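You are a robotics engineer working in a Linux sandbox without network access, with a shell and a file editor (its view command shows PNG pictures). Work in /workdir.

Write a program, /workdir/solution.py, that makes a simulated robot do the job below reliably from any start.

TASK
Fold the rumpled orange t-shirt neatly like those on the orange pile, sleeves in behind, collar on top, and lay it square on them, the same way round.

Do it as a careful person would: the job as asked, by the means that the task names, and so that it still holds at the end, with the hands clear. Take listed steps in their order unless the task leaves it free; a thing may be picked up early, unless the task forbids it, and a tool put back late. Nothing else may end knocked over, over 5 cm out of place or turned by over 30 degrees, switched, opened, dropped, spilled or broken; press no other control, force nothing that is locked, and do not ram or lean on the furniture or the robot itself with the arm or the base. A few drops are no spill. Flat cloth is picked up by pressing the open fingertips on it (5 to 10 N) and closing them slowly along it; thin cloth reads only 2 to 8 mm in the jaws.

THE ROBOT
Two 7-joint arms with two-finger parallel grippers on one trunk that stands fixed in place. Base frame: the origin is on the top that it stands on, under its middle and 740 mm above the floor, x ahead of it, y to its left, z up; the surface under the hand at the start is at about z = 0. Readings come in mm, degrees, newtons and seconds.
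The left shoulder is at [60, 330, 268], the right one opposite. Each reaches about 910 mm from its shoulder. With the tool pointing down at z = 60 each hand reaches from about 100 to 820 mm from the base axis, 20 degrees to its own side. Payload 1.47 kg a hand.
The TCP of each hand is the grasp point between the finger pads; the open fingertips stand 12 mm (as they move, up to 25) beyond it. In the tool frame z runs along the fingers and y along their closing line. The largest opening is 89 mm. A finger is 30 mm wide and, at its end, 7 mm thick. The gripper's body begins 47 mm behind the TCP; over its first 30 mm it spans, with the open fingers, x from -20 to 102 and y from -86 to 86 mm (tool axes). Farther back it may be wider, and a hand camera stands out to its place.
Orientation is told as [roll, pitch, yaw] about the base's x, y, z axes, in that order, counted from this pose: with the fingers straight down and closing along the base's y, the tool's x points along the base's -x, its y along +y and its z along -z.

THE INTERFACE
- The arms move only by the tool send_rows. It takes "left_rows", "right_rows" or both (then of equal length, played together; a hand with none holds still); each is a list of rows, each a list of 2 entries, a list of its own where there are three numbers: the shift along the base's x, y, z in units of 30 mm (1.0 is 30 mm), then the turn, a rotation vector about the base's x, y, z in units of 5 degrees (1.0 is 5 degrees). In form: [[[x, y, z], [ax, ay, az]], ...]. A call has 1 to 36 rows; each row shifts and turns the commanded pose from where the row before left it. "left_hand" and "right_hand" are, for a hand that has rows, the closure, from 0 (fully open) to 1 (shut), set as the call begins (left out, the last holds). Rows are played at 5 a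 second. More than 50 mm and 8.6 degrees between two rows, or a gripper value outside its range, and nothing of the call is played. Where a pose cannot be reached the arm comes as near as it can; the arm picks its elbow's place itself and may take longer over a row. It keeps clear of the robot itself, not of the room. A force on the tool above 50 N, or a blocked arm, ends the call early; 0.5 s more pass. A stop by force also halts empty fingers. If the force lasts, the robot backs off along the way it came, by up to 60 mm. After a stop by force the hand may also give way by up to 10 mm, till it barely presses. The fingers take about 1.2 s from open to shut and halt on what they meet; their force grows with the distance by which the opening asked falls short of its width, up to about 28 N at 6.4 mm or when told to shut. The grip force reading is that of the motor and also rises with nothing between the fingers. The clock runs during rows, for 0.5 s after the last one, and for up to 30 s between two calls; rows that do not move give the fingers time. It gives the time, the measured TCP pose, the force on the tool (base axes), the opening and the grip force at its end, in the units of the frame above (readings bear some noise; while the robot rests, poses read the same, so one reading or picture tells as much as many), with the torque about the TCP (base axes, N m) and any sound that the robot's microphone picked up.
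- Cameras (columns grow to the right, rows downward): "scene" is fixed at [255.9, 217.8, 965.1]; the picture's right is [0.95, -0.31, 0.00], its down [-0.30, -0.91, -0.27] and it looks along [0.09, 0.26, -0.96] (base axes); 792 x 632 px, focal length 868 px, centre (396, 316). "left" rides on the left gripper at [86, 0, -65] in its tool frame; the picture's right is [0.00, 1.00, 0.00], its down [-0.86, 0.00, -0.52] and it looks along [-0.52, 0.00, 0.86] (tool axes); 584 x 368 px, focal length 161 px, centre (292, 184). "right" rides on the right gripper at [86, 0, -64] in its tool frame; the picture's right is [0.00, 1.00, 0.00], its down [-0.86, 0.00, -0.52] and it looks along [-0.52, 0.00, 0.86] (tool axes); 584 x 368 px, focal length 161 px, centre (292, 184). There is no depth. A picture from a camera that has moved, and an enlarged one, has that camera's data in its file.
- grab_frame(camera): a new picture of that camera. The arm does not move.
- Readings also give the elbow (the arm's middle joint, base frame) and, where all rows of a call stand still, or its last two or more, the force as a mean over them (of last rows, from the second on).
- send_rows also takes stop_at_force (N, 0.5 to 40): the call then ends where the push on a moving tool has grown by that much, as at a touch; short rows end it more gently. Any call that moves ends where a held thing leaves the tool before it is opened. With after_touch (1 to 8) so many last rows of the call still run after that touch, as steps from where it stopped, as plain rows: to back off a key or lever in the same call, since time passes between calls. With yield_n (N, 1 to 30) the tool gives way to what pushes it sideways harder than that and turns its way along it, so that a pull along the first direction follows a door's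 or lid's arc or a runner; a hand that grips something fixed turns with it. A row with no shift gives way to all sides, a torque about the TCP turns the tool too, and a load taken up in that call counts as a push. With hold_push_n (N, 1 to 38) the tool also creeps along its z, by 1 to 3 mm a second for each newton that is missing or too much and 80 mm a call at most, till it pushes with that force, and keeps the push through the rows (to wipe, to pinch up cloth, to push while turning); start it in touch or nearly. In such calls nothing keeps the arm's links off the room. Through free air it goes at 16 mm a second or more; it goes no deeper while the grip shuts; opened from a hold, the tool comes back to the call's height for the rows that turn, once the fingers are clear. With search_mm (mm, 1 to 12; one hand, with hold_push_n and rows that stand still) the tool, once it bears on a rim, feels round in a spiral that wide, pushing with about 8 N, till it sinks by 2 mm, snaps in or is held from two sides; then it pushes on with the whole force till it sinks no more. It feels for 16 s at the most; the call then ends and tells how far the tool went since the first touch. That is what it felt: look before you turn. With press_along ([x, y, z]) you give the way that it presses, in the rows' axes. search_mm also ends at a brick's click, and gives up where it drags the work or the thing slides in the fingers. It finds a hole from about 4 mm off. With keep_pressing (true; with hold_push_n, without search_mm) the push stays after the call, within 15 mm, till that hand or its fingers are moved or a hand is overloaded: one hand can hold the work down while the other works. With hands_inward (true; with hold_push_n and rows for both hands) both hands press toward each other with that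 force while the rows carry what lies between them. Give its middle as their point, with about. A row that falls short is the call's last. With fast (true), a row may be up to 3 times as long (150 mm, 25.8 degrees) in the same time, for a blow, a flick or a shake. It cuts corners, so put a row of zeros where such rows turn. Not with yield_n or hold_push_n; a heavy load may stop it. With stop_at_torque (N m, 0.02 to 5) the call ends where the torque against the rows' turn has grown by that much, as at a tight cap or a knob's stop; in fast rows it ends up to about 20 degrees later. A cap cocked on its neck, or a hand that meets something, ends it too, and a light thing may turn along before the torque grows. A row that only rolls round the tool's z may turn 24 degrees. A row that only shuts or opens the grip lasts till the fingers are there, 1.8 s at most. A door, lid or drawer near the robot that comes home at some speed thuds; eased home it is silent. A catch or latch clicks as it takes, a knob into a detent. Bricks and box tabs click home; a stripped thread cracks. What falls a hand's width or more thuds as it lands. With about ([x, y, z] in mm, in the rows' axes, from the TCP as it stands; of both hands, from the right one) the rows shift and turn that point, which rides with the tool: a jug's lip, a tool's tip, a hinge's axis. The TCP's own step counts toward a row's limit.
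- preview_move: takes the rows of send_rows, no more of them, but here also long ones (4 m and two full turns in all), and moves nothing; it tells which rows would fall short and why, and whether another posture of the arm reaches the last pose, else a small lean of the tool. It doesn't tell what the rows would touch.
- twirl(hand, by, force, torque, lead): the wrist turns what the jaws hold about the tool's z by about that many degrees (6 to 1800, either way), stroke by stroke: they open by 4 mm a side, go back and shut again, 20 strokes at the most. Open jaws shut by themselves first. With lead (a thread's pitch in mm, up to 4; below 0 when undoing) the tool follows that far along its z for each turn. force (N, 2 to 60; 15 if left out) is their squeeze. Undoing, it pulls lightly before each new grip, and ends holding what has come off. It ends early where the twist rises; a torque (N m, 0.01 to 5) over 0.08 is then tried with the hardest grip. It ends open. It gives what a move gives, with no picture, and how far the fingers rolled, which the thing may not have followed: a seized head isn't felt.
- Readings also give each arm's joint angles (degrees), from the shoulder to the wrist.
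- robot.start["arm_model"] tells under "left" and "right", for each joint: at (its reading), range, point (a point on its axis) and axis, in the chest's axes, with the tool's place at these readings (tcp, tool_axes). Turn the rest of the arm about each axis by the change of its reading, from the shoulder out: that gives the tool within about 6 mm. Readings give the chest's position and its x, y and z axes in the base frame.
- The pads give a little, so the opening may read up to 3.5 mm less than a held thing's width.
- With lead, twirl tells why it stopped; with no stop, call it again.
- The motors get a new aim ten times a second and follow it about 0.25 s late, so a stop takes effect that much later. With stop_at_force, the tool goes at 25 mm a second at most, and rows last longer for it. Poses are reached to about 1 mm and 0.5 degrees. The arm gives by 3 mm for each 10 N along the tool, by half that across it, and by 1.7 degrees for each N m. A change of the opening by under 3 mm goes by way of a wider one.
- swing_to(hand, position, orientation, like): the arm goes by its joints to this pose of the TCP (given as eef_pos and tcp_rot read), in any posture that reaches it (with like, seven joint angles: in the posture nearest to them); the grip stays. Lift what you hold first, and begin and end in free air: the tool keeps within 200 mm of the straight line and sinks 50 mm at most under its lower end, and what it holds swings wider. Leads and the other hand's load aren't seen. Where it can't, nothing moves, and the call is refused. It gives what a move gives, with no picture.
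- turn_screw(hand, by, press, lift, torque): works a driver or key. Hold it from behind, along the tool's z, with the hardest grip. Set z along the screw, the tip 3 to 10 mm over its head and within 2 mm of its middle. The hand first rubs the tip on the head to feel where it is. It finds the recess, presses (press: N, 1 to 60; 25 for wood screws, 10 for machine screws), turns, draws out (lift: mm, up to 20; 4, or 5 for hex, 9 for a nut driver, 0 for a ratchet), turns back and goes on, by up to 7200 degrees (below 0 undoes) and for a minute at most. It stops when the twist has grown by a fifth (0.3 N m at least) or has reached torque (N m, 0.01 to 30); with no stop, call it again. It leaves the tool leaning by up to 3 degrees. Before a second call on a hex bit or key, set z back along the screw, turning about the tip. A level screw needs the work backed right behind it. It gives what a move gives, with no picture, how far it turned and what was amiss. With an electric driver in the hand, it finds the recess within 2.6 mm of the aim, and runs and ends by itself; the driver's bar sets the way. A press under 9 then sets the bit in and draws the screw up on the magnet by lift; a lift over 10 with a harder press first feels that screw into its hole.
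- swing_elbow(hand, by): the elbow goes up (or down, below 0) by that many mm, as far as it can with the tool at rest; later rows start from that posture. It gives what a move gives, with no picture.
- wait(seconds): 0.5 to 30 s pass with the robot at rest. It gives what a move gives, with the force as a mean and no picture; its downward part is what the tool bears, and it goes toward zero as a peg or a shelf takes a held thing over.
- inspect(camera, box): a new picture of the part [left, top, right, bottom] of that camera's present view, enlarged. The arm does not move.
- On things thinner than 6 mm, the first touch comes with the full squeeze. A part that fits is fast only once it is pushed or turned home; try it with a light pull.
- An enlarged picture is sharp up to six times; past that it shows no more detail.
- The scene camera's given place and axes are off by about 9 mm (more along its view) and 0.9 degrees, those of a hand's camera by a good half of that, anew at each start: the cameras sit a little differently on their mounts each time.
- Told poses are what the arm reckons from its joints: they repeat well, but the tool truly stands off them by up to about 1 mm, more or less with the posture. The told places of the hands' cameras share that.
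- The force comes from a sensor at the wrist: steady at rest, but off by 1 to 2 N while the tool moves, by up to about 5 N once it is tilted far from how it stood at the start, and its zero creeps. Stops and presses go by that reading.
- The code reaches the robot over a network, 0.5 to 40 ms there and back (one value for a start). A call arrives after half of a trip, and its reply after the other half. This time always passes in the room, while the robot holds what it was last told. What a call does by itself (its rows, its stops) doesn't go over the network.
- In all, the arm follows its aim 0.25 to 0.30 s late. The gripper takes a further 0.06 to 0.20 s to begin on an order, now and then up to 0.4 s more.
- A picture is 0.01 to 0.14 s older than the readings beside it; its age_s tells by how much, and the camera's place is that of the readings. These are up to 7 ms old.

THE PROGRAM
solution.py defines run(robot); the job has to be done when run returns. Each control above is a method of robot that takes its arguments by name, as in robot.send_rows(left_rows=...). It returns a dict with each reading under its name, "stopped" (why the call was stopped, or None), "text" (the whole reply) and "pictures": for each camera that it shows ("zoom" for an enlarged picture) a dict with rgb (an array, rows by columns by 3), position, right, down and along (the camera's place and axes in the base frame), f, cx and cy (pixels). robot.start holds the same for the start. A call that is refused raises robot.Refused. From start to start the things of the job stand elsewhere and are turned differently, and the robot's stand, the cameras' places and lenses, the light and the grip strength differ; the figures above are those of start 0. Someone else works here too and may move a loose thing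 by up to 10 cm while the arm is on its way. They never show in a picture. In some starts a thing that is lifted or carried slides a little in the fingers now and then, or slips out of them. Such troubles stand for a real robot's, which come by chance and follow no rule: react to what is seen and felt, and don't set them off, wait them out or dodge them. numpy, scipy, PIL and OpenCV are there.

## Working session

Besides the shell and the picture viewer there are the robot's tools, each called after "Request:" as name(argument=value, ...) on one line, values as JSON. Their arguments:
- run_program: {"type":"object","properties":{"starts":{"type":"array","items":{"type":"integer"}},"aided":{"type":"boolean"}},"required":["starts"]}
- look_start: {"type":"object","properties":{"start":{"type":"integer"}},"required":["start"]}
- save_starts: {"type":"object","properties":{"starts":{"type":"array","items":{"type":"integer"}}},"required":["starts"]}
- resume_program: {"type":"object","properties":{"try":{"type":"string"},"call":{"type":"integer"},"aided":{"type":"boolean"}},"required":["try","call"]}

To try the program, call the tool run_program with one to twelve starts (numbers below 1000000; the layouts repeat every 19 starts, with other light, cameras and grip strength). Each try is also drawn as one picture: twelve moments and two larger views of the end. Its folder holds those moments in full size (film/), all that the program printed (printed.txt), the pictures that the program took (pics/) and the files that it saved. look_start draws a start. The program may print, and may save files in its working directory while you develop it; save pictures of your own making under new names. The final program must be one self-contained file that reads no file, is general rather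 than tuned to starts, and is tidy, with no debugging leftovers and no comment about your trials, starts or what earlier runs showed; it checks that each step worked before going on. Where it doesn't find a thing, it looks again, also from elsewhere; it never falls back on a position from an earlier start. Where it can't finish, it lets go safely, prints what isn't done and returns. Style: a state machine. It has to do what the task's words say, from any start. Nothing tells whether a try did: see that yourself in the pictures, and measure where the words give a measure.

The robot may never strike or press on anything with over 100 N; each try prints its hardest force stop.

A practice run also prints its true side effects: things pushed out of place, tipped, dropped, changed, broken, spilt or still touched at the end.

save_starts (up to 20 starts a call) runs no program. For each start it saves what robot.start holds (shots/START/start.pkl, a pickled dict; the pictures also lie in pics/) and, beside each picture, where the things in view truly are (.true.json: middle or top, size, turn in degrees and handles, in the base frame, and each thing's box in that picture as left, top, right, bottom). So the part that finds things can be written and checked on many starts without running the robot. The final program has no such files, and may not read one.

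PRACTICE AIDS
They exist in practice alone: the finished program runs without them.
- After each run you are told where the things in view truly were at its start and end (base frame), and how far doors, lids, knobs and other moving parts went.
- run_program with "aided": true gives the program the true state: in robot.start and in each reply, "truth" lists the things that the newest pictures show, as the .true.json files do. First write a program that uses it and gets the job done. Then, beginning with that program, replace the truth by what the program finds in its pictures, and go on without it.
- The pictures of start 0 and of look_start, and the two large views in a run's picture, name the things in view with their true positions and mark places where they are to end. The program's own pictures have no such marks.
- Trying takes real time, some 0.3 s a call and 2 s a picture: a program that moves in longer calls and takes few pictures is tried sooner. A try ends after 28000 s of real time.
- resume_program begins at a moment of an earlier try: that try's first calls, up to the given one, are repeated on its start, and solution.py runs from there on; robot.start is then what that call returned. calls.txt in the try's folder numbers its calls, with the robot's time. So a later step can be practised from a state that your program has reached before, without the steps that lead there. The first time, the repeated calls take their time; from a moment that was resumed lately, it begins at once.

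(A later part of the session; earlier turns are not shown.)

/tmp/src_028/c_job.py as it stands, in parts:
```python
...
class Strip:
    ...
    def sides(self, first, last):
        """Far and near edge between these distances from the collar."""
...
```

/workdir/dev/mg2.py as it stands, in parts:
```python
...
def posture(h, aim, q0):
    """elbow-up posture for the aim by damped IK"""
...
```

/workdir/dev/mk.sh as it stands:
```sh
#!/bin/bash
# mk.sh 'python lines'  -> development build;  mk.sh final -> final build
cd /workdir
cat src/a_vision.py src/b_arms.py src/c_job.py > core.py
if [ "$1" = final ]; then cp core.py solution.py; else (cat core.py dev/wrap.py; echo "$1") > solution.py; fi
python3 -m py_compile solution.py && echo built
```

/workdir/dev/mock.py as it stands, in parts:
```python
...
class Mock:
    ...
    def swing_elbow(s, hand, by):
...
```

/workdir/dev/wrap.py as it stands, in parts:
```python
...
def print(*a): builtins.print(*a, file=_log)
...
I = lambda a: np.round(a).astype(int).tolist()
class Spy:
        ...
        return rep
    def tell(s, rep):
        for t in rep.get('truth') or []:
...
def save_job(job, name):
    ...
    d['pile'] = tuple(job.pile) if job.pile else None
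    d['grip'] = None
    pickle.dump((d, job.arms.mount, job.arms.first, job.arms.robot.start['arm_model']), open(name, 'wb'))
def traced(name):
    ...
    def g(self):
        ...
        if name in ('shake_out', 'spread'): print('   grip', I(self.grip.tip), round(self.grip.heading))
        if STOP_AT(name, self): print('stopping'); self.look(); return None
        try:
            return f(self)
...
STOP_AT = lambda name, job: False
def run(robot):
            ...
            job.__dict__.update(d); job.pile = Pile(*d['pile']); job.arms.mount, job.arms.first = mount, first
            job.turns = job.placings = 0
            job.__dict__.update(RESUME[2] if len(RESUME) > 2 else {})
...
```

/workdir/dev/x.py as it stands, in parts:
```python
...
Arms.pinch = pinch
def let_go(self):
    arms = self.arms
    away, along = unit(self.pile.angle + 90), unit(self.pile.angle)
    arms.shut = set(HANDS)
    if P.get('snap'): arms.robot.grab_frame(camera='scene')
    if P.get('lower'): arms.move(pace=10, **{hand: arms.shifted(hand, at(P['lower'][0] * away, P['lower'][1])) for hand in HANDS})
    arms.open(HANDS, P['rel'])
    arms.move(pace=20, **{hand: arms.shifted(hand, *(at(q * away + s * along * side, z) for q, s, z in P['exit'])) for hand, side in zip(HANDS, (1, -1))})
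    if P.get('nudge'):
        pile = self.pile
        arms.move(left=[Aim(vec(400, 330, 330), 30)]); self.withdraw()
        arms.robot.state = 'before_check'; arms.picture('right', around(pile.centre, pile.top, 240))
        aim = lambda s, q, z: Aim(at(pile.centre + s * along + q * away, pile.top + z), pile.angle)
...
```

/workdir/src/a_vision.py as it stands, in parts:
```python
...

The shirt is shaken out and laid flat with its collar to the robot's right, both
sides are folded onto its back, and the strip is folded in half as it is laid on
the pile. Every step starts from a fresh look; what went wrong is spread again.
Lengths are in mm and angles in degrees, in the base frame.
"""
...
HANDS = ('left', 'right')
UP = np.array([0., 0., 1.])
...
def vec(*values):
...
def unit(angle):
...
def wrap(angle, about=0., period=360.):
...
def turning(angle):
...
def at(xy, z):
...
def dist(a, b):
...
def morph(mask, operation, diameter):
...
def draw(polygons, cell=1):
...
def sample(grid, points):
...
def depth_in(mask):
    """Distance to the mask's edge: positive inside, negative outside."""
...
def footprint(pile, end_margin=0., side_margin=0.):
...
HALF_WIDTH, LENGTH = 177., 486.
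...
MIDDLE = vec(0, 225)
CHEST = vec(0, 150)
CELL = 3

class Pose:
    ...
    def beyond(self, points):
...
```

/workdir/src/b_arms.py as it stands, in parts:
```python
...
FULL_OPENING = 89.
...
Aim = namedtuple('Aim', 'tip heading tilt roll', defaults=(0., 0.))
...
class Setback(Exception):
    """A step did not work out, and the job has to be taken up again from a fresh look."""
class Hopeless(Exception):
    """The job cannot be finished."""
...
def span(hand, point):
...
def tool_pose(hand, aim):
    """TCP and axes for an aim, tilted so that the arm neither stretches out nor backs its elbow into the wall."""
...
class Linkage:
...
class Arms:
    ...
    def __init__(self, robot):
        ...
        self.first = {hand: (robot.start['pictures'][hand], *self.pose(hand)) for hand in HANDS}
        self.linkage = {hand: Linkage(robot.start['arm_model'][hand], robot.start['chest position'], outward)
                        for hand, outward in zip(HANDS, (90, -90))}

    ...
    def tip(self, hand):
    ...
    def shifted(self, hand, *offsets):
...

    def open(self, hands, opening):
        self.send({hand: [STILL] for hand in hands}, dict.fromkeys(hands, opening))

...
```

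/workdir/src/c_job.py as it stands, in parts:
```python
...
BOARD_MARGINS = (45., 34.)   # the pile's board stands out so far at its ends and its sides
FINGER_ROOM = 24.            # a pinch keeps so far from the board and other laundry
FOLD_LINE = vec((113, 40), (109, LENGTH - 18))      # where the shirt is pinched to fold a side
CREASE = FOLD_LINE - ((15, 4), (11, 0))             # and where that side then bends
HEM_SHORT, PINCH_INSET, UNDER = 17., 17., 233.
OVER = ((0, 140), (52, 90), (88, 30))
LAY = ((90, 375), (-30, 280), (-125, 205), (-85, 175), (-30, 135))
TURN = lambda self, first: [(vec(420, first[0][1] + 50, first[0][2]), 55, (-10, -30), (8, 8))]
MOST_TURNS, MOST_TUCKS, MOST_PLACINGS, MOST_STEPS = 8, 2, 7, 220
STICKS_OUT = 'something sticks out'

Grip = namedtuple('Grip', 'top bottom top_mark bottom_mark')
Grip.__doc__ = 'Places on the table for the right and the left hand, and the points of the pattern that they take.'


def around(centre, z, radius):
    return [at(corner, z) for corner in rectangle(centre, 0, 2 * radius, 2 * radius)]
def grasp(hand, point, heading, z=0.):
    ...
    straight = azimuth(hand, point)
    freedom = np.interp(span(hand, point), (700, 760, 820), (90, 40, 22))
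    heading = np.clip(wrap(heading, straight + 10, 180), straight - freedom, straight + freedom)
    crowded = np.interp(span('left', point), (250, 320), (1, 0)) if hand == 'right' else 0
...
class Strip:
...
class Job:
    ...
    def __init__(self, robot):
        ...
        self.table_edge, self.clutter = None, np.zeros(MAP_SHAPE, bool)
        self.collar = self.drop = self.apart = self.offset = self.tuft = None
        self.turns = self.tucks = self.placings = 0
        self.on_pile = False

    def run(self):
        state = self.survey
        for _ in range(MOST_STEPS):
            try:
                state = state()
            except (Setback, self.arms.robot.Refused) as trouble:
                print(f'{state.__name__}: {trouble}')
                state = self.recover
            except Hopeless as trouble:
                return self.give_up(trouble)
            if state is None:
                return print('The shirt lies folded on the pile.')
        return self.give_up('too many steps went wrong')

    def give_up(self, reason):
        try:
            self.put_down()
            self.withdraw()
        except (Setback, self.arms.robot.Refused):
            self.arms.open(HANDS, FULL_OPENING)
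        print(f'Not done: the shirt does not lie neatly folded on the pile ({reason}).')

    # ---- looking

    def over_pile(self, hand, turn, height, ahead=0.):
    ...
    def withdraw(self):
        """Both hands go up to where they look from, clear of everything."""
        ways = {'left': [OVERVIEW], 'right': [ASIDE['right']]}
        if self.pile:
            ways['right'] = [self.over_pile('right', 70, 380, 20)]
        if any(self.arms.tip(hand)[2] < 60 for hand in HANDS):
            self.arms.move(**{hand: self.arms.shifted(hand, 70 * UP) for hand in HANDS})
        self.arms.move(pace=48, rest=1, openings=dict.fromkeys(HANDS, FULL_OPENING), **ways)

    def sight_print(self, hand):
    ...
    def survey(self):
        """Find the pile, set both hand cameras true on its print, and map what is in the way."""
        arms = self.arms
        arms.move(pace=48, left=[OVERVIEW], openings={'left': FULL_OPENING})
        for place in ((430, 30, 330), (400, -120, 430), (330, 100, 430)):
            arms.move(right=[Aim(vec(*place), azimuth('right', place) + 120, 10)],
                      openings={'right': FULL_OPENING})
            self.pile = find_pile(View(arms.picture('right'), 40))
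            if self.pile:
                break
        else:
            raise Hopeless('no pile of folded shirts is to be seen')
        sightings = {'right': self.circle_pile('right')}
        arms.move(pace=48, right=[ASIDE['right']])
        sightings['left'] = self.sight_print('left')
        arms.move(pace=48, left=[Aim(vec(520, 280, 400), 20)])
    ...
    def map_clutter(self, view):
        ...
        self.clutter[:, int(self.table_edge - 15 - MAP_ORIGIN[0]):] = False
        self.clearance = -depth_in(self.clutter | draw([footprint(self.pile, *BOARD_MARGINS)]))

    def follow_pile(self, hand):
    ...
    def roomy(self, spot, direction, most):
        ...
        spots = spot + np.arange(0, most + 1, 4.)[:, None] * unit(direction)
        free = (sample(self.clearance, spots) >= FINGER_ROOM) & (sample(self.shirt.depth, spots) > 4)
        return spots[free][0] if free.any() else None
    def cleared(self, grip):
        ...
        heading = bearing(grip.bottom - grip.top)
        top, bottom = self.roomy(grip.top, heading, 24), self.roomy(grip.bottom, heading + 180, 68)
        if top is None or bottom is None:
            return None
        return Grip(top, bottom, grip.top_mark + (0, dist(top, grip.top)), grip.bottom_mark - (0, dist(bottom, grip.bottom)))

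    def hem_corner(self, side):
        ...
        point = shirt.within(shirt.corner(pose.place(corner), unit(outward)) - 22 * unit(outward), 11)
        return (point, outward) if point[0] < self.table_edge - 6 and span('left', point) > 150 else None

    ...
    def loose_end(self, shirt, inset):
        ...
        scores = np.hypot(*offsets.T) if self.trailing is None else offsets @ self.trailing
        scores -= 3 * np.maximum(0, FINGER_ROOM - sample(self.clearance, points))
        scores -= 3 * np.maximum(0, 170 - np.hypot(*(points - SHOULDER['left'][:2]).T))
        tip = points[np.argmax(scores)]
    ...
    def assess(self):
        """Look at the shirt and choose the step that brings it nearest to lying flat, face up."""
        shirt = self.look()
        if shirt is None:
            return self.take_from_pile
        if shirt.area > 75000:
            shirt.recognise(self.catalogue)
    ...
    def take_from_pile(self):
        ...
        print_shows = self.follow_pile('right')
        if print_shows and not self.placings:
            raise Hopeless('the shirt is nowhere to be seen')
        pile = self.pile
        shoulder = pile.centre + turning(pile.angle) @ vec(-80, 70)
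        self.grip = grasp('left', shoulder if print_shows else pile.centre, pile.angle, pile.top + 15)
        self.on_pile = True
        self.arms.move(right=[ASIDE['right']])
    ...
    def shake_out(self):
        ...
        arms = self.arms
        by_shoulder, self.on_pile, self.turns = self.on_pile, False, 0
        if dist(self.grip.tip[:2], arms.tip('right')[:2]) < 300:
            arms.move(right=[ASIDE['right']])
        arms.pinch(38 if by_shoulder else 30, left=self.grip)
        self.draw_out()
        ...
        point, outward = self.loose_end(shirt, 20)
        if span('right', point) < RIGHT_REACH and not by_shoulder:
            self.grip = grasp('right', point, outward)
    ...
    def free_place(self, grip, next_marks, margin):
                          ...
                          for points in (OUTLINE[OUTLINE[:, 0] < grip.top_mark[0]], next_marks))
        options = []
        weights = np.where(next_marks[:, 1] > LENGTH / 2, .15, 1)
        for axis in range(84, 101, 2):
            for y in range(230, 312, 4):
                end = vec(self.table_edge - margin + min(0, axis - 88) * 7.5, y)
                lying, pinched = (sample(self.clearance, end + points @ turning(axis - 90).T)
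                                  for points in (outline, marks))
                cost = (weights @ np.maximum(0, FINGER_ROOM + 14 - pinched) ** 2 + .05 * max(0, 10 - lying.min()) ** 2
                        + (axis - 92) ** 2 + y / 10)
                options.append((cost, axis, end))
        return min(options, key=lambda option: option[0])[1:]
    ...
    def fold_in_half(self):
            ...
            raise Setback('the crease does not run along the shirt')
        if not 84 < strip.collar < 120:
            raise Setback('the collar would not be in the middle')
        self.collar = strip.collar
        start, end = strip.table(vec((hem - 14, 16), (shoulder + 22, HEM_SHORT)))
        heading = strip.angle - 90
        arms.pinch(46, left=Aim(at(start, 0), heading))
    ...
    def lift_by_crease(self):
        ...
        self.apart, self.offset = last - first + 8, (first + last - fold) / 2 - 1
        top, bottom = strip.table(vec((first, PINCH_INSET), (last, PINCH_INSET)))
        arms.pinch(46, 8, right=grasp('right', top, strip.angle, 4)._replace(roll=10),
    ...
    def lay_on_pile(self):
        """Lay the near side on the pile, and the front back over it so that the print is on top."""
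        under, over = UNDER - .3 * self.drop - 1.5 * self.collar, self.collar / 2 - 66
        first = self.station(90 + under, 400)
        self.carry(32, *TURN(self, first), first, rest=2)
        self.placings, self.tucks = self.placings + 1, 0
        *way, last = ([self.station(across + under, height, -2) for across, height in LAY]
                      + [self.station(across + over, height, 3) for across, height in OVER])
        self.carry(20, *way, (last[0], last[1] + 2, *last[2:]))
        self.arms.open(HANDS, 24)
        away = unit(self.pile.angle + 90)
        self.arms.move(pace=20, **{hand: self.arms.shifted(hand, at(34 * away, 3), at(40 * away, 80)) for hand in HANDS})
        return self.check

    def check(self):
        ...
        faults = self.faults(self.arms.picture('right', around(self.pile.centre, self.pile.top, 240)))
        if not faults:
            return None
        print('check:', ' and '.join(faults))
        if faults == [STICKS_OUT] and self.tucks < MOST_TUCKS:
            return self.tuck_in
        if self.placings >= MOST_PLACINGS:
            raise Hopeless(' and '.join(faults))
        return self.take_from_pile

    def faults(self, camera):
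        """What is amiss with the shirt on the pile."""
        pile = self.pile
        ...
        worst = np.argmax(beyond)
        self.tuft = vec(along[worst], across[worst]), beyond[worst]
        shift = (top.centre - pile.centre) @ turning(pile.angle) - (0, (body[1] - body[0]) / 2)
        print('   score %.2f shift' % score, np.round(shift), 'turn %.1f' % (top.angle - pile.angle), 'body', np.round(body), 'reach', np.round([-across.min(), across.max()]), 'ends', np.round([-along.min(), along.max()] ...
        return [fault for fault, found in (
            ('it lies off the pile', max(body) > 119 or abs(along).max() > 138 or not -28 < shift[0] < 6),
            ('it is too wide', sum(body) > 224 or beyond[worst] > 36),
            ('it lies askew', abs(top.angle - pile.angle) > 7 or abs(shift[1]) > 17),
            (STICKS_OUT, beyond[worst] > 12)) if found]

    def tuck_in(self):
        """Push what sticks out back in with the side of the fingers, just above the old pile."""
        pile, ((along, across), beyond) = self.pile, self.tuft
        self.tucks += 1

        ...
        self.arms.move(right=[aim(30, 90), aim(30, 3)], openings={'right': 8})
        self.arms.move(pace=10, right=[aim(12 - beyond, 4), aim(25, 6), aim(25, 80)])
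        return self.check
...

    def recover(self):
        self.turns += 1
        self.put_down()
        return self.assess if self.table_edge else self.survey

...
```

```bash
cd /workdir; cp -r src src_1200; python3 - <<'E'
import re
def sub(path, pairs):
    s = open(path).read()
    for a, b in pairs:
        assert s.count(a) == 1, (s.count(a), a)
        s = s.replace(a, b)
    open(path, 'w').write(s)

sub('src/a_vision.py', [
('''The shirt is shaken out and laid flat with its collar to the robot's right, both
sides are folded onto its back, and the strip is folded in half as it is laid on
the pile. Every step starts from a fresh look; what went wrong is spread again.
''', '''The shirt is shaken out and turned over until it lies flat, face up, with its collar to
the robot's right. One more turn leaves it face down with one side folded onto its back.
The hem is brought up to the shoulders, and the other side is folded under as both hands
lay the shirt on the pile. Every step starts from a fresh look, and a shirt that does not
lie as it should is spread out again.
'''),
("CHEST = vec(0, 150)\n", ""),
])

sub('src/b_arms.py', [
("""        self.linkage = {hand: Linkage(""", """        self.posture = {hand: robot.start[hand + '_joint angles'] for hand in HANDS}
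        self.linkage = {hand: Linkage("""),
("""    def open(self, hands, opening):
""", '''    def wound_up(self, hand):
        """Whether the upper arm or the forearm has rolled far from its middle."""
        return max(abs(self.readings[hand + '_joint angles'][joint]) for joint in (2, 4)) > 70

    def swing(self, hand, aim):
        """Go by the joints to the aim, into a posture like the first; the arm stays if there is no way."""
        tcp, axes = tool_pose(hand, aim)
        turn = Rotation.from_matrix(axes * (-1, 1, -1)).as_euler('xyz', degrees=True)
        try:
            self.readings.update(self.robot.swing_to(hand=hand, position=tcp.tolist(), orientation=turn.tolist(),
                                                     like=self.posture[hand]))
        except self.robot.Refused as refusal:
            print(f'the {hand} arm cannot swing: {refusal}')

    def open(self, hands, opening):
'''),
])

sub('src/c_job.py', [
("""FINGER_ROOM = 24.            # a pinch keeps so far from the board and other laundry
FOLD_LINE = vec((113, 40), (109, LENGTH - 18))      # where the shirt is pinched to fold a side
CREASE = FOLD_LINE - ((15, 4), (11, 0))             # and where that side then bends
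HEM_SHORT, PINCH_INSET, UNDER = 17., 17., 233.
OVER = ((0, 140), (52, 90), (88, 30))
LAY = ((90, 375), (-30, 280), (-125, 205), (-85, 175), (-30, 135))
TURN = lambda self, first: [(vec(420, first[0][1] + 50, first[0][2]), 55, (-10, -30), (8, 8))]
MOST_TURNS, MOST_TUCKS, MOST_PLACINGS, MOST_STEPS = 8, 2, 7, 220
STICKS_OUT = 'something sticks out'
""", """FINGER_SPREAD = 22.          # an open fingertip stands so far from the middle of a pinch
FINGER_ROOM = 22.            # and its own middle keeps so far from the board and other laundry
FOLD_LINE = vec((117, 41), (113, LENGTH - 18))      # where the shirt is pinched to fold a side
CREASE = FOLD_LINE - ((15, 4), (11, 0))             # and where that side then bends
HEM_INSET, CREASE_INSET = 20., 18.                  # the hem is laid, and the halves pinched, so far from the crease

# The way of the held crease over the pile, as distances to the left of its middle and heights over its top:
# first to lay the hanging side on the pile, then to lay the front back over it.
LAYING_UNDER = ((68, 375), (-52, 280), (-147, 205), (-107, 175), (-52, 135))
LAYING_OVER = ((-17, 140), (35, 90), (71, 30))
USUAL_DROP = 352.            # how far the shirt hangs from the crease when it goes that way

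MOST_TURNS, MOST_TUCKS, MOST_SETBACKS = 8, 2, 25
MOST_SECONDS = 1500.         # no new attempt is begun after this
"""),
("""    freedom = np.interp(span(hand, point), (700, 760, 820), (90, 40, 22))
""", """    freedom = np.interp(span(hand, point), (240, 340, 700, 760, 820), (15, 90, 90, 40, 22))
"""),
("""        self.collar = self.drop = self.apart = self.offset = self.tuft = None
        self.turns = self.tucks = self.placings = 0
        self.on_pile = False

    def run(self):
        state = self.survey
        for _ in range(MOST_STEPS):
            try:
                state = state()
            except (Setback, self.arms.robot.Refused) as trouble:
                print(f'{state.__name__}: {trouble}')
                state = self.recover
            except Hopeless as trouble:
                return self.give_up(trouble)
            if state is None:
                return print('The shirt lies folded on the pile.')
        return self.give_up('too many steps went wrong')

    def give_up(self, reason):
        try:
            self.put_down()
            self.withdraw()
        except (Setback, self.arms.robot.Refused):
            self.arms.open(HANDS, FULL_OPENING)
        print(f'Not done: the shirt does not lie neatly folded on the pile ({reason}).')
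""", """        self.drop = self.apart = self.offset = self.tuft = None
        self.turns = self.tucks = self.setbacks = 0
        self.placed = self.on_pile = False

    def run(self):
        state = self.survey
        while state:
            try:
                state = state()
            except (Setback, self.arms.robot.Refused) as trouble:
                print(f'{state.__name__}: {trouble}')
                self.setbacks += 1
                state = self.recover
            except Hopeless as trouble:
                return self.give_up(trouble)
        return print('The shirt lies folded on the pile.')

    def give_up(self, reason):
        try:
            self.let_go()
            self.withdraw()
        except (Setback, self.arms.robot.Refused) as trouble:
            print(f'The hands could not be withdrawn: {trouble}')
        print(f'Not done: the shirt does not lie neatly folded on the pile ({reason}).')

    def time_left(self):
        return MOST_SECONDS - self.arms.readings['clock']
"""),
('''        """Both hands go up to where they look from, clear of everything."""
        ways = {'left': [OVERVIEW], 'right': [ASIDE['right']]}
        if self.pile:
            ways['right'] = [self.over_pile('right', 70, 380, 20)]
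        if any(self.arms.tip(hand)[2] < 60 for hand in HANDS):
            self.arms.move(**{hand: self.arms.shifted(hand, 70 * UP) for hand in HANDS})
        self.arms.move(pace=48, rest=1, openings=dict.fromkeys(HANDS, FULL_OPENING), **ways)
''', '''        """Both hands go up to where they look from, clear of everything, and the arms unwind."""
        arms = self.arms
        aims = {'left': OVERVIEW, 'right': self.over_pile('right', 70, 380, 20) if self.pile else ASIDE['right']}

        def go():
            arms.move(pace=48, rest=1, openings=dict.fromkeys(HANDS, FULL_OPENING), **{h: [aims[h]] for h in HANDS})
        if any(arms.tip(hand)[2] < 60 for hand in HANDS):
            arms.move(**{hand: arms.shifted(hand, 70 * UP) for hand in HANDS})
        try:
            go()
        except Setback:
            arms.swing('right', ASIDE['right'])
            arms.swing('left', OVERVIEW)
            go()
        for hand in filter(arms.wound_up, HANDS):
            arms.swing(hand, aims[hand])
'''),
("""        self.clearance = -depth_in(self.clutter | draw([footprint(self.pile, *BOARD_MARGINS)]))
""", '''        board = draw([footprint(self.pile, *BOARD_MARGINS)])
        others = self.clutter & ~morph(board, cv2.MORPH_DILATE, 31)
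        self.clearance = -depth_in(board | morph(others, cv2.MORPH_DILATE, 15))

    def room(self, spots, heading):
        """How far the open fingertips keep from the board and other things in a pinch at each spot."""
        return np.min([sample(self.clearance, spots + side * FINGER_SPREAD * unit(heading + 90))
                       for side in (-1, 0, 1)], axis=0)
'''),
("""        free = (sample(self.clearance, spots) >= FINGER_ROOM) & (""", """        free = (self.room(spots, direction) >= FINGER_ROOM) & ("""),
("""        top, bottom = self.roomy(grip.top, heading, 24), self.roomy(grip.bottom, heading + 180, 68)
        if top is None or bottom is None:
            return None
        return Grip(top, bottom, grip.top_mark + (0, dist(top, grip.top)), grip.bottom_mark - (0, dist(bottom, grip.bottom)))
""", """        top, bottom = self.roomy(grip.top, heading, 28), self.roomy(grip.bottom, heading + 180, 76)
        if top is None or bottom is None:
            return None
        return Grip(top, bottom, grip.top_mark + (0, dist(top, grip.top)),
                    grip.bottom_mark - (0, dist(bottom, grip.bottom)))
"""),
("""span('left', point) > 150 else None""", """span('left', point) > 170 else None"""),
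("""        scores -= 3 * np.maximum(0, FINGER_ROOM - sample(self.clearance, points))
        scores -= 3 * np.maximum(0, 170 - np""", """        scores -= 8 * np.maximum(0, FINGER_ROOM + FINGER_SPREAD - sample(self.clearance, points))
        scores -= 3 * np.maximum(0, 190 - np"""),
("""        shirt = self.look()
        if shirt is None:
            return self.take_from_pile
""", """        if self.time_left() < 0:
            raise Hopeless('it could not be spread out and folded in time')
        shirt = self.look()
        if shirt is None:
            return self.take_from_pile
"""),
("""        if print_shows and not self.placings:
            raise Hopeless('the shirt is nowhere to be seen')
        pile = self.pile
        shoulder = pile.centre + turning(pile.angle) @ vec(-80, 70)
        self.grip = grasp('left', shoulder if print_shows else pile.centre, pile.angle, pile.top + 15)
""", """        if print_shows and not self.placed:
            raise Hopeless('the shirt is nowhere to be seen')
        pile = self.pile
        self.grip = grasp('left', pile.centre + turning(pile.angle) @ vec(30, 40), pile.angle, pile.top + 22)
"""),
("by_shoulder, self.on_pile, self.turns", "folded, self.on_pile, self.turns"),
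("arms.pinch(38 if by_shoulder else 30", "arms.pinch(38 if folded else 30"),
("and not by_shoulder:", "and not folded:"),
("""        options = []
        weights = np.where(next_marks[:, 1] > LENGTH / 2, .15, 1)
        for axis in range(84, 101, 2):
            for y in range(230, 312, 4):
                end = vec(self.table_edge - margin + min(0, axis - 88) * 7.5, y)
                lying, pinched = (sample(self.clearance, end + points @ turning(axis - 90).T)
                                  for points in (outline, marks))
                cost = (weights @ np.maximum(0, FINGER_ROOM + 14 - pinched) ** 2 + .05 * max(0, 10 - lying.min()) ** 2
                        + (axis - 92) ** 2 + y / 10)
""", """        options = []
        weights = np.where(next_marks[:, 1] > LENGTH / 2, .15, 1)
        for axis in range(82, 101):
            for y in range(222, 312, 4):
                end = vec(self.table_edge - margin + min(0, axis - 86) * 7.5, y)
                lying = sample(self.clearance, end + outline @ turning(axis - 90).T)
                pinched = self.room(end + marks @ turning(axis - 90).T, axis)
                cost = (weights @ np.maximum(0, FINGER_ROOM + 12 - pinched) ** 2 + .05 * max(0, 10 - lying.min()) ** 2
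                        + (axis - 92) ** 2 + y / 10)
"""),
("""        if not 84 < strip.collar < 120:
            raise Setback('the collar would not be in the middle')
        self.collar = strip.collar
        start, end = strip.table(vec((hem - 14, 16), (shoulder + 22, HEM_SHORT)))
""", """        if not 86 < strip.collar < 126:
            raise Setback('the collar would not be in the middle')
        start, end = strip.table(vec((hem - 14, 16), (shoulder + 22, HEM_INSET)))
"""),
("vec((first, PINCH_INSET), (last, PINCH_INSET))", "vec((first, CREASE_INSET), (last, CREASE_INSET))"),
("""        under, over = UNDER - .3 * self.drop - 1.5 * self.collar, self.collar / 2 - 66
        first = self.station(90 + under, 400)
        self.carry(32, *TURN(self, first), first, rest=2)
        self.placings, self.tucks = self.placings + 1, 0
        *way, last = ([self.station(across + under, height, -2) for across, height in LAY]
                      + [self.station(across + over, height, 3) for across, height in OVER])
        self.carry(20, *way, (last[0], last[1] + 2, *last[2:]))
        self.arms.open(HANDS, 24)
        away = unit(self.pile.angle + 90)
        self.arms.move(pace=20, **{hand: self.arms.shifted(hand, at(34 * away, 3), at(40 * away, 80)) for hand in HANDS})
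        return self.check
""", """        arms = self.arms
        shift = np.clip(1.1 * (USUAL_DROP - self.drop), -27, 14)
        first = self.station(LAYING_UNDER[0][0] + shift, 400)
        self.carry(32, (vec(420, first[0][1] + 50, first[0][2]), 55, (-10, -30), (8, 8)), first, rest=2)
        self.placed, self.tucks = True, 0
        *way, last = ([self.station(across + shift, height, -2) for across, height in LAYING_UNDER]
                      + [self.station(across, height, 3) for across, height in LAYING_OVER])
        self.carry(20, *way, (last[0], last[1] + 2, *last[2:]))
        arms.open(HANDS, 24)
        away = unit(self.pile.angle + 90)
        arms.move(pace=20, **{hand: arms.shifted(hand, at(34 * away, 3), at(40 * away, 80)) for hand in HANDS})
        return self.check
"""),
("""        if not faults:
            return None
        print('check:', ' and '.join(faults))
        if faults == [STICKS_OUT] and self.tucks < MOST_TUCKS:
            return self.tuck_in
        if self.placings >= MOST_PLACINGS:
            raise Hopeless(' and '.join(faults))
        return self.take_from_pile
""", """        if not faults and self.tuft.length > 11 and self.tucks < MOST_TUCKS:
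            return self.tuck_in
        if not faults and self.tuft.length < 15:
            return None
        faults = ' and '.join(faults) or 'something sticks out'
        if self.time_left() < 250:
            raise Hopeless(faults)
        print(f'check: {faults}')
        return self.take_from_pile
"""),
('''        """What is amiss with the shirt on the pile."""''', '''        """What is amiss with the shirt on the pile; also notes what sticks out farthest at its sides."""'''),
("""        self.tuft = vec(along[worst], across[worst]), beyond[worst]
""", """        self.tuft = Tuft(along[worst], across[worst], beyond[worst])
"""),
("'tuft', np.round(self.tuft[0]))", "'tuft', np.round(self.tuft))"),
("""            ('it lies off the pile', max(body) > 119 or abs(along).max() > 138 or not -28 < shift[0] < 6),
            ('it is too wide', sum(body) > 224 or beyond[worst] > 36),
            ('it lies askew', abs(top.angle - pile.angle) > 7 or abs(shift[1]) > 17),
            (STICKS_OUT, beyond[worst] > 12)) if found]
""", """            ('it lies off the pile', max(body) > 120 or abs(along).max() > 141 or not -28 < shift[0] < 12),
            ('it has the wrong size', not 192 < sum(body) < 226 or np.ptp(along) > 268 or self.tuft.length > 36),
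            ('it lies askew', abs(top.angle - pile.angle) > 7 or abs(shift[1]) > 17)) if found]
"""),
("""        pile, ((along, across), beyond) = self.pile, self.tuft
""", """        pile, (along, across, length) = self.pile, self.tuft
"""),
("aim(12 - beyond, 4)", "aim(14 - 5 * self.tucks - length, 4)"),
("""    def recover(self):
        self.turns += 1
        self.put_down()
        return""", """    def let_go(self):
        try:
            self.put_down()
        except Setback:
            self.arms.open(HANDS, FULL_OPENING)

    def recover(self):
        if self.setbacks > MOST_SETBACKS:
            raise Hopeless('too many steps went wrong')
        self.turns += 1
        self.let_go()
        return"""),
("""Grip.__doc__ = 'Places on the table for the right and the left hand, and the points of the pattern that they take.'
""", """Grip.__doc__ = 'Places on the table for the right and the left hand, and the points of the pattern that they take.'
Tuft = namedtuple('Tuft', 'along across length')
Tuft.__doc__ = 'A tip of cloth, in the axes of the pile, and how far it stands out from the side of the shirt.'
"""),
])
sub('dev/wrap.py', [
("""    def tell(s, rep):""", """    def swing_to(s, **kw):
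        h = kw['hand']; b = s.job.arms.readings[h + '_joint angles']; rep = s.r.swing_to(**kw); s.k += 1
        print('#%d %.0fr %.1fs swing_to %s' % (s.k, time.time() - s.t0, rep['clock'], h), I(b), I(rep[h + '_joint angles']), I(rep[h + '_eef_pos']), rep['stopped'] or '')
        return rep
    def tell(s, rep):"""),
("""        if STOP_AT(name, self): print('stopping'); self.look(); return None
""", """        if name in ('assess', 'fold_in_half', 'check'): print('#  joints', I(self.arms.readings['left_joint angles']), I(self.arms.readings['right_joint angles']))
        if STOP_AT(name, self): print('stopping'); return None
"""),
("    d['grip'] = None\n", "    d['grip'] = d['tuft'] = None\n"),
("job.turns = job.placings = 0", "job.turns = 0"),
])
E
cat > /tmp/armtest.py <<'E'
def run(robot):
    spy = Spy(robot); job = spy.job = Job(spy); a = job.arms
    J = lambda t: print(t, I(a.readings['left_joint angles']), I(a.readings['left_elbow']), I(a.readings['right_joint angles']), a.readings['clock'])
    try:
        J('start'); job.survey(); J('surveyed')
        good = a.posture['left']
        a.swing('left', OVERVIEW); J('reset')
        a.posture['left'] = [150, 5, -160, 100, 0, 80, 150]; a.swing('left', OVERVIEW); J('flipped'); a.posture['left'] = good
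        job.withdraw(); J('withdrawn')
        for p, h in (((182, 497), 144), ((240, 330), 90), ((215, 95), 29), ((200, 420), -60)):
            g = grasp('left', vec(*p), h, 150 if p[1] < 200 else 40); print(p, g.heading)
            a.move(right=[ASIDE['right']]) if p[1] < 200 else None
            f = tool_pose('left', g)[1][:, 2]
            a.move(left=[g._replace(tip=g.tip + o) for o in (30 * UP - 70 * f, 40 * UP, 9 * UP)]); J('down')
            job.draw_out(); J('out'); job.withdraw(); J('withdrawn')
        a.posture['left'] = [150, 5, -160, 100, 0, 80, 150]; a.swing('left', OVERVIEW); J('flipped'); a.posture['left'] = good
        try: a.move(pace=26, left=[Aim(vec(520, 700, 160), 5), Aim(vec(560, 262, 160), 5, 0, 30)])
        except Setback as e: print(e)
        J('astray'); job.withdraw(); J('withdrawn')
    except Exception: print(traceback.format_exc())
E
dev/mk.sh "$(cat /tmp/armtest.py)"
```

```text
built
```

Request:
run_program(starts=[4], aided=true)

```text
start 4: the program ran to its end; ended at 153 s after 72 calls; force stops 0; side effects: none; picture: runs/046_start4/film.png
truly, at the start (base frame, mm): orange t-shirt middle [392.0, 481.0, 35.0], its own corners (two of the hem, then the upper outer ends) [[397.0, 562.0, 2.0], [415.0, 486.0, 1.0], [294.0, 464.0, 1.0], [465.0, 542.0, 3.0]], the middle of its top edge [339.0, 390.0, 2.0], 17% lying open; folded orange t-shirt middle [317.0, 61.0, 40.0], turned 115.0 degrees; folded orange t-shirt middle [310.0, 52.0, 19.0], turned 113.0 degrees; shirt board middle [314.0, 56.0, 5.0], turned 114.0 degrees; red terry cloth middle [223.0, 747.0, 20.0], its own corners [[233.0, 721.0, 3.0], [119.0, 722.0, 3.0], [110.0, 750.0, 3.0], [306.0, 680.0, 3.0]], 26% lying open
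truly, at the end (base frame, mm): orange t-shirt middle [392.0, 481.0, 35.0], its own corners (two of the hem, then the upper outer ends) [[397.0, 562.0, 2.0], [415.0, 486.0, 1.0], [294.0, 464.0, 1.0], [465.0, 542.0, 3.0]], the middle of its top edge [339.0, 390.0, 2.0], 17% lying open; folded orange t-shirt middle [317.0, 61.0, 40.0], turned 115.0 degrees; folded orange t-shirt middle [310.0, 52.0, 19.0], turned 113.0 degrees; shirt board middle [314.0, 56.0, 5.0], turned 114.0 degrees
```

```bash
cd /workdir; grep -v picture runs/046_start4/log.txt | cut -c1-190 | sed -n '18,120p'
```

```text
#25 29r 37.3s | L [292, 48, 236] F[-0.6, 0.3, -0.6] w88.8 ex53 
#27 33r 42.2s | L [440, 500, 590] F[1.6, -0.1, 0.8] w88.8 ex29 
#28 36r 46.4s | L [440, 500, 590] F[1.4, 0.0, 1.0] w88.8 ex29 | R [338, 25, 336] F[-0.4, -0.6, 0.1] w88.8 ex79 
   pile [316.9  60.7] [ 23.6 225.2 200.8  53.8] edge 597.0 {'left': [-0.2, -3.79, -0.85, -0.28, -0.16, -0.54], 'right': [0.72, 8.81, 1.59, 0.29, -0.01, -0.15]}
surveyed [23, -18, -34, 76, -11, 96, 0] [29, 375, 561] [65, -8, -19, 109, 12, 77, -84] 46.4
#31 39r 48.0s swing_to left [23, -18, -34, 76, -11, 96, 0] [55, -28, -46, 75, -29, 101, 12] [439, 500, 590] 
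reset [55, -28, -46, 75, -29, 101, 12] [31, 439, 544] [65, -8, -19, 109, 12, 77, -84] 48.0
#32 39r 48.7s swing_to left [55, -28, -46, 75, -29, 101, 12] [55, -28, -46, 75, -29, 101, 12] [439, 500, 590] 
flipped [55, -28, -46, 75, -29, 101, 12] [30, 438, 544] [65, -8, -19, 109, 12, 77, -84] 48.7
#33 40r 49.7s | L [440, 500, 590] F[1.3, -0.3, 0.9] w88.8 ex34 | R [346, 22, 349] F[-0.4, -0.4, -0.2] w88.8 ex80 
withdrawn [56, -27, -47, 74, -28, 102, 12] [34, 437, 545] [64, -8, -19, 106, 12, 79, -83] 49.7
(182, 497) 68.85041753002389
#34 41r 51.0s swing left [34, 437, 545] [31, 378, 560] 
#35 42r 52.3s | L [379, 504, 483] F[0.9, -0.2, 0.8] w88.8 ex-55 
#36 42r 53.3s swing left [-56, 387, 536] [-52, 359, 542] 
#37 43r 54.2s | L [337, 508, 410] F[0.5, 0.0, 0.5] w88.8 ex-70 
#38 44r 55.2s swing left [-70, 351, 535] [-59, 320, 541] 
#39 45r 56.3s | L [288, 503, 338] F[-0.3, 0.1, 0.0] w88.8 ex-63 
#40 45r 57.5s swing left [-63, 315, 538] [-37, 273, 544] 
#41 47r 60.4s | L [180, 491, 74] F[-0.4, 0.2, -0.3] w88.8 ex-20 
down [-43, -29, -15, 170, -6, 52, 17] [-21, 272, 549] [64, -8, -19, 106, 12, 79, -83] 60.4
#42 50r 65.3s | L [408, 247, 636] F[1.0, 0.2, 0.5] w88.8 ex36 
#43 54r 71.1s | L [439, 717, 181] F[0.0, 0.0, 0.2] w88.8 ex160 
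out [-36, 16, -11, 105, 4, 59, -3] [160, 414, 535] [64, -8, -19, 106, 12, 79, -83] 71.1
#44 56r 74.6s | L [439, 501, 590] F[1.3, 0.0, 0.9] w88.8 ex47 | R [346, 22, 351] F[-0.1, -0.6, -0.3] w88.8 ex80 
withdrawn [-23, -13, -3, 75, 3, 96, -10] [47, 327, 565] [64, -8, -19, 106, 12, 79, -83] 74.6
(240, 330) 15.0
#45 59r 78.2s | L [236, 328, 75] F[-0.9, -0.1, -0.3] w88.8 ex-35 
down [-16, -30, 15, 170, 13, 58, 2] [-35, 288, 547] [64, -8, -19, 106, 12, 79, -83] 78.2
#46 62r 82.8s | L [408, 247, 636] F[0.9, 0.0, 0.5] w88.8 ex35 
#47 65r 87.9s | L [440, 718, 180] F[-0.1, -0.1, -0.2] w88.8 ex160 
out [-37, 16, -9, 104, 3, 60, -2] [160, 417, 534] [64, -8, -19, 106, 12, 79, -83] 87.9
#48 67r 90.8s | L [439, 500, 592] F[1.4, -0.2, 1.3] w88.8 ex45 | R [346, 23, 350] F[-0.5, -0.2, -0.2] w88.8 ex80 
withdrawn [-24, -13, -2, 76, 4, 96, -10] [45, 325, 565] [64, -7, -19, 106, 12, 79, -83] 90.8
(215, 95) -10.456851506402373
#49 70r 94.5s | R [379, -331, 322] F[0.2, -0.2, -0.4] w88.8 ex-40 
#50 72r 96.7s | L [306, 267, 409] F[-0.3, 0.0, -0.1] w88.8 ex-55 
#51 73r 97.8s swing left [-56, 281, 538] [-55, 318, 543] 
#52 74r 98.7s | L [277, 210, 364] F[-0.6, -0.3, -0.1] w88.8 ex-59 
#53 74r 99.6s swing left [-60, 319, 540] [-60, 320, 540] 
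#54 75r 100.5s | L [246, 152, 319] F[-0.6, -0.1, -0.2] w88.8 ex-69 
#55 76r 101.5s swing left [-69, 322, 536] [-56, 349, 541] 
#56 77r 102.5s | L [214, 95, 274] F[-0.5, -0.1, -0.1] w88.8 ex-70 
#57 77r 103.5s swing left [-71, 356, 534] [-48, 382, 540] 
#58 78r 104.6s | L [210, 97, 182] F[-0.3, -0.1, 0.1] w88.8 ex-49 
down [33, -34, 19, 152, 16, 66, 30] [-50, 382, 540] [25, -33, -18, 130, -10, 82, 10] 104.6
#59 82r 110.0s | L [407, 246, 636] F[0.9, 0.0, 0.5] w88.8 ex38 
#60 86r 115.1s | L [439, 718, 180] F[-0.2, 0.0, 0.2] w88.8 ex190 
out [-12, 20, -39, 104, 14, 61, -10] [190, 390, 529] [25, -33, -18, 130, -10, 82, 10] 115.1
#61 88r 119.0s | L [440, 499, 590] F[1.1, -0.1, 0.9] w88.8 ex35 | R [346, 22, 350] F[-0.5, -0.6, -0.1] w88.8 ex81 
withdrawn [8, -15, -24, 76, -5, 96, -4] [35, 355, 564] [67, -8, -22, 106, 11, 79, -83] 119.0
(200, 420) 47.7352262721076
#62 90r 121.0s | L [303, 460, 339] F[-0.4, 0.0, 0.0] w88.8 ex-65 
#63 90r 122.1s swing left [-66, 346, 537] [-52, 310, 543] 
#64 92r 124.2s | L [198, 418, 75] F[-1.0, 0.1, -0.8] w88.8 ex-41 
down [-22, -30, -17, 170, -5, 60, 15] [-41, 306, 547] [67, -8, -21, 106, 11, 79, -83] 124.2
#65 96r 129.2s | L [408, 246, 636] F[0.7, -0.2, 0.5] w88.8 ex37 
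#66 99r 134.9s | L [440, 717, 181] F[-0.2, -0.1, 0.1] w88.8 ex174 
out [-24, 18, -24, 104, 9, 60, -6] [174, 404, 533] [67, -8, -21, 106, 11, 79, -83] 134.9
#67 102r 138.5s | L [439, 501, 589] F[1.0, -0.4, 1.0] w88.8 ex37 | R [346, 22, 350] F[-0.2, -0.7, -0.5] w88.8 ex81 
withdrawn [-10, -14, -12, 77, 0, 95, -7] [38, 338, 565] [67, -8, -22, 106, 11, 79, -83] 138.5
#68 103r 140.5s swing_to left [-10, -14, -12, 77, 0, 95, -7] [56, -28, -46, 74, -29, 102, 12] [440, 500, 590] 
flipped [56, -28, -46, 74, -29, 102, 12] [32, 438, 544] [67, -8, -22, 106, 11, 79, -83] 140.5
#69 108r 148.1s | L [560, 250, 180] F[0.7, -0.1, 1.0] w88.8 ex250 
astray [149, -37, -114, 99, -55, 93, 53] [250, 387, 490] [67, -8, -21, 106, 11, 79, -83] 148.1
#70 110r 149.8s | L [501, 386, 405] F[0.8, -0.5, 0.8] w88.8 ex82 | R [346, 22, 350] F[0.0, -0.5, -0.4] w88.8 ex81 
#71 111r 151.3s swing left [82, 477, 526] [44, 377, 561] 
#72 112r 153.0s | L [439, 500, 590] F[1.1, -0.2, 0.8] w88.8 ex25 | R [346, 22, 350] F[-0.7, -0.7, -0.6] w88.8 ex81 
withdrawn [37, -21, -41, 76, -18, 98, 4] [26, 399, 556] [67, -7, -21, 106, 11, 79, -83] 153.0
```

```bash
cd /workdir; cat > /tmp/armtest.py <<'E'
def run(robot):
    spy = Spy(robot); job = spy.job = Job(spy); a = job.arms
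    J = lambda t: print(t, I(a.readings['left_joint angles']), I(a.readings['left_elbow']), I(a.readings['right_joint angles']), I(a.readings['right_elbow']), a.readings['clock'])
    try:
        J('start'); a.move(pace=48, left=[OVERVIEW], right=[ASIDE['right']]); J('overview')
        first = a.posture['left']
        for like in ([-23, -13, -3, 75, 3, 96, -10], [-23, 0, 0, 90, 0, 90, 0], [-45, -15, 20, 75, 3, 96, -10], [0, 0, 0, 90, 0, 90, 0]):
            a.posture['left'] = first; a.swing('left', OVERVIEW); J('bad')
            a.posture['left'] = like; a.swing('left', OVERVIEW); J('like %s' % like)
        a.posture['left'] = first; a.swing('left', OVERVIEW); J('bad')
        for k in range(3): a.readings.update(spy.swing_elbow(hand='left', by=120)); J('elbow')
        a.posture['left'] = first; a.swing('left', OVERVIEW); J('bad')
        for by in (12, 12, 5): a.readings.update(spy.swing_elbow(hand='left', by=by)); J('elbow')
        for aim in (Aim(vec(560, 480, 330), 15), Aim(vec(600, 560, 400), 15, 22)):
            a.posture['left'] = [-23, 20, 0, 70, 0, 90, 0]; a.swing('left', aim); J('out')
            a.move(pace=48, left=[OVERVIEW]); J('back')
        look = Aim(vec(346, 22, 327), 125, 14)
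        a.move(pace=48, right=[look]); J('look')
        for like in (a.posture['right'], [50, -5, 0, 106, 0, 79, -83]):
            a.posture['right'] = like; a.swing('right', look); J('right like')
    except Exception: print(traceback.format_exc())
E
dev/mk.sh "$(cat /tmp/armtest.py)"
```

```text
built
```

Request:
run_program(starts=[4], aided=true)

```text
start 4: the program ran to its end; ended at 48 s after 24 calls; force stops 0; side effects: none; picture: runs/047_start4/film.png
truly, at the start (base frame, mm): orange t-shirt middle [392.0, 481.0, 35.0], its own corners (two of the hem, then the upper outer ends) [[397.0, 562.0, 2.0], [415.0, 486.0, 1.0], [294.0, 464.0, 1.0], [465.0, 542.0, 3.0]], the middle of its top edge [339.0, 390.0, 2.0], 17% lying open; folded orange t-shirt middle [317.0, 61.0, 40.0], turned 115.0 degrees; folded orange t-shirt middle [310.0, 52.0, 19.0], turned 113.0 degrees; shirt board middle [314.0, 56.0, 5.0], turned 114.0 degrees; red terry cloth middle [223.0, 747.0, 20.0], its own corners [[233.0, 721.0, 3.0], [119.0, 722.0, 3.0], [110.0, 750.0, 3.0], [306.0, 680.0, 3.0]], 26% lying open
truly, at the end (base frame, mm): orange t-shirt middle [392.0, 481.0, 35.0], its own corners (two of the hem, then the upper outer ends) [[397.0, 562.0, 2.0], [415.0, 486.0, 1.0], [294.0, 464.0, 1.0], [465.0, 542.0, 3.0]], the middle of its top edge [339.0, 390.0, 2.0], 17% lying open; folded orange t-shirt middle [317.0, 61.0, 40.0], turned 115.0 degrees; folded orange t-shirt middle [310.0, 52.0, 19.0], turned 113.0 degrees; shirt board middle [314.0, 56.0, 5.0], turned 114.0 degrees
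```

```bash
cd /workdir; grep -v "^#" runs/047_start4/log.txt | cut -c1-190
```

```text
start [-53, -24, 15, 125, 6, 79, 140] [25, 263, 556] [44, 4, 5, 97, 0, 79, -131] [108, -277, 557] 0.0
overview [-25, -13, -1, 76, 4, 96, -10] [46, 325, 565] [3, -31, -3, 130, -1, 81, 1] [-46, -339, 546] 5.3
bad [56, -28, -46, 74, -29, 102, 12] [32, 438, 544] [4, -31, -3, 130, -1, 81, 1] [-46, -339, 546] 7.7
like [-23, -13, -3, 75, 3, 96, -10] [-22, -13, -4, 76, 3, 95, -10] [44, 327, 565] [4, -31, -3, 130, -1, 81, 1] [-46, -339, 546] 9.9
bad [56, -28, -46, 75, -30, 102, 12] [32, 439, 544] [4, -31, -3, 130, -1, 81, 1] [-46, -339, 546] 12.2
like [-23, 0, 0, 90, 0, 90, 0] [-22, -13, -3, 76, 3, 96, -10] [46, 328, 565] [4, -31, -3, 130, -1, 81, 1] [-46, -339, 546] 14.6
bad [56, -28, -46, 74, -29, 102, 12] [32, 438, 544] [4, -31, -3, 130, -1, 81, 1] [-46, -339, 546] 16.9
like [-45, -15, 20, 75, 3, 96, -10] [-44, -13, 13, 76, 9, 96, -14] [55, 309, 565] [4, -31, -3, 130, -1, 81, 1] [-46, -339, 546] 19.6
bad [56, -28, -46, 75, -29, 102, 12] [32, 439, 544] [4, -31, -3, 130, -1, 81, 1] [-46, -339, 546] 22.3
like [0, 0, 0, 90, 0, 90, 0] [-7, -14, -14, 76, -1, 96, -7] [39, 341, 565] [4, -31, -3, 130, -1, 81, 1] [-46, -339, 546] 24.3
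bad [56, -28, -46, 75, -29, 102, 12] [32, 439, 544] [4, -31, -3, 130, -1, 81, 1] [-46, -339, 546] 26.2
elbow [29, -19, -37, 76, -14, 97, 2] [27, 385, 559] [4, -31, -3, 130, -1, 81, 1] [-46, -339, 546] 27.5
elbow [2, -15, -21, 76, -4, 95, -5] [35, 350, 564] [4, -31, -3, 130, -1, 81, 1] [-46, -339, 546] 28.7
elbow [2, -15, -21, 76, -4, 95, -5] [35, 350, 564] [4, -31, -3, 130, -1, 81, 1] [-46, -339, 546] 29.6
bad [56, -28, -46, 74, -29, 102, 12] [32, 439, 544] [4, -31, -3, 130, -1, 81, 1] [-46, -339, 546] 31.4
elbow [45, -24, -44, 75, -22, 99, 8] [28, 414, 552] [4, -31, -3, 130, -1, 81, 1] [-46, -339, 546] 32.4
elbow [26, -18, -36, 76, -13, 96, 1] [27, 381, 560] [4, -31, -3, 130, -1, 81, 1] [-46, -339, 546] 33.5
elbow [26, -18, -36, 76, -13, 96, 1] [27, 381, 559] [4, -31, -3, 130, -1, 81, 1] [-46, -339, 546] 34.4
out [-18, 9, 2, 86, 0, 85, -2] [154, 359, 549] [4, -31, -3, 130, -1, 81, 1] [-46, -339, 546] 35.9
back [-21, -13, -4, 76, 3, 96, -10] [44, 328, 565] [4, -31, -3, 130, -1, 81, 1] [-46, -339, 546] 37.7
out [-20, 6, -4, 84, 4, 68, -10] [138, 363, 553] [4, -31, -3, 130, -1, 81, 1] [-46, -339, 546] 39.0
back [-14, -13, -9, 76, 1, 95, -8] [41, 334, 565] [4, -31, -3, 130, -1, 81, 1] [-46, -339, 546] 41.3
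look [-14, -13, -9, 76, 1, 95, -8] [41, 334, 565] [41, -7, 3, 106, 15, 79, -83] [70, -317, 565] 45.1
right like [-14, -13, -9, 76, 1, 95, -8] [41, 334, 565] [3, -9, 38, 106, 20, 80, -88] [52, -298, 564] 46.6
right like [-14, -13, -9, 76, 1, 95, -8] [41, 334, 565] [54, -7, -9, 106, 13, 79, -82] [75, -323, 565] 48.4
```

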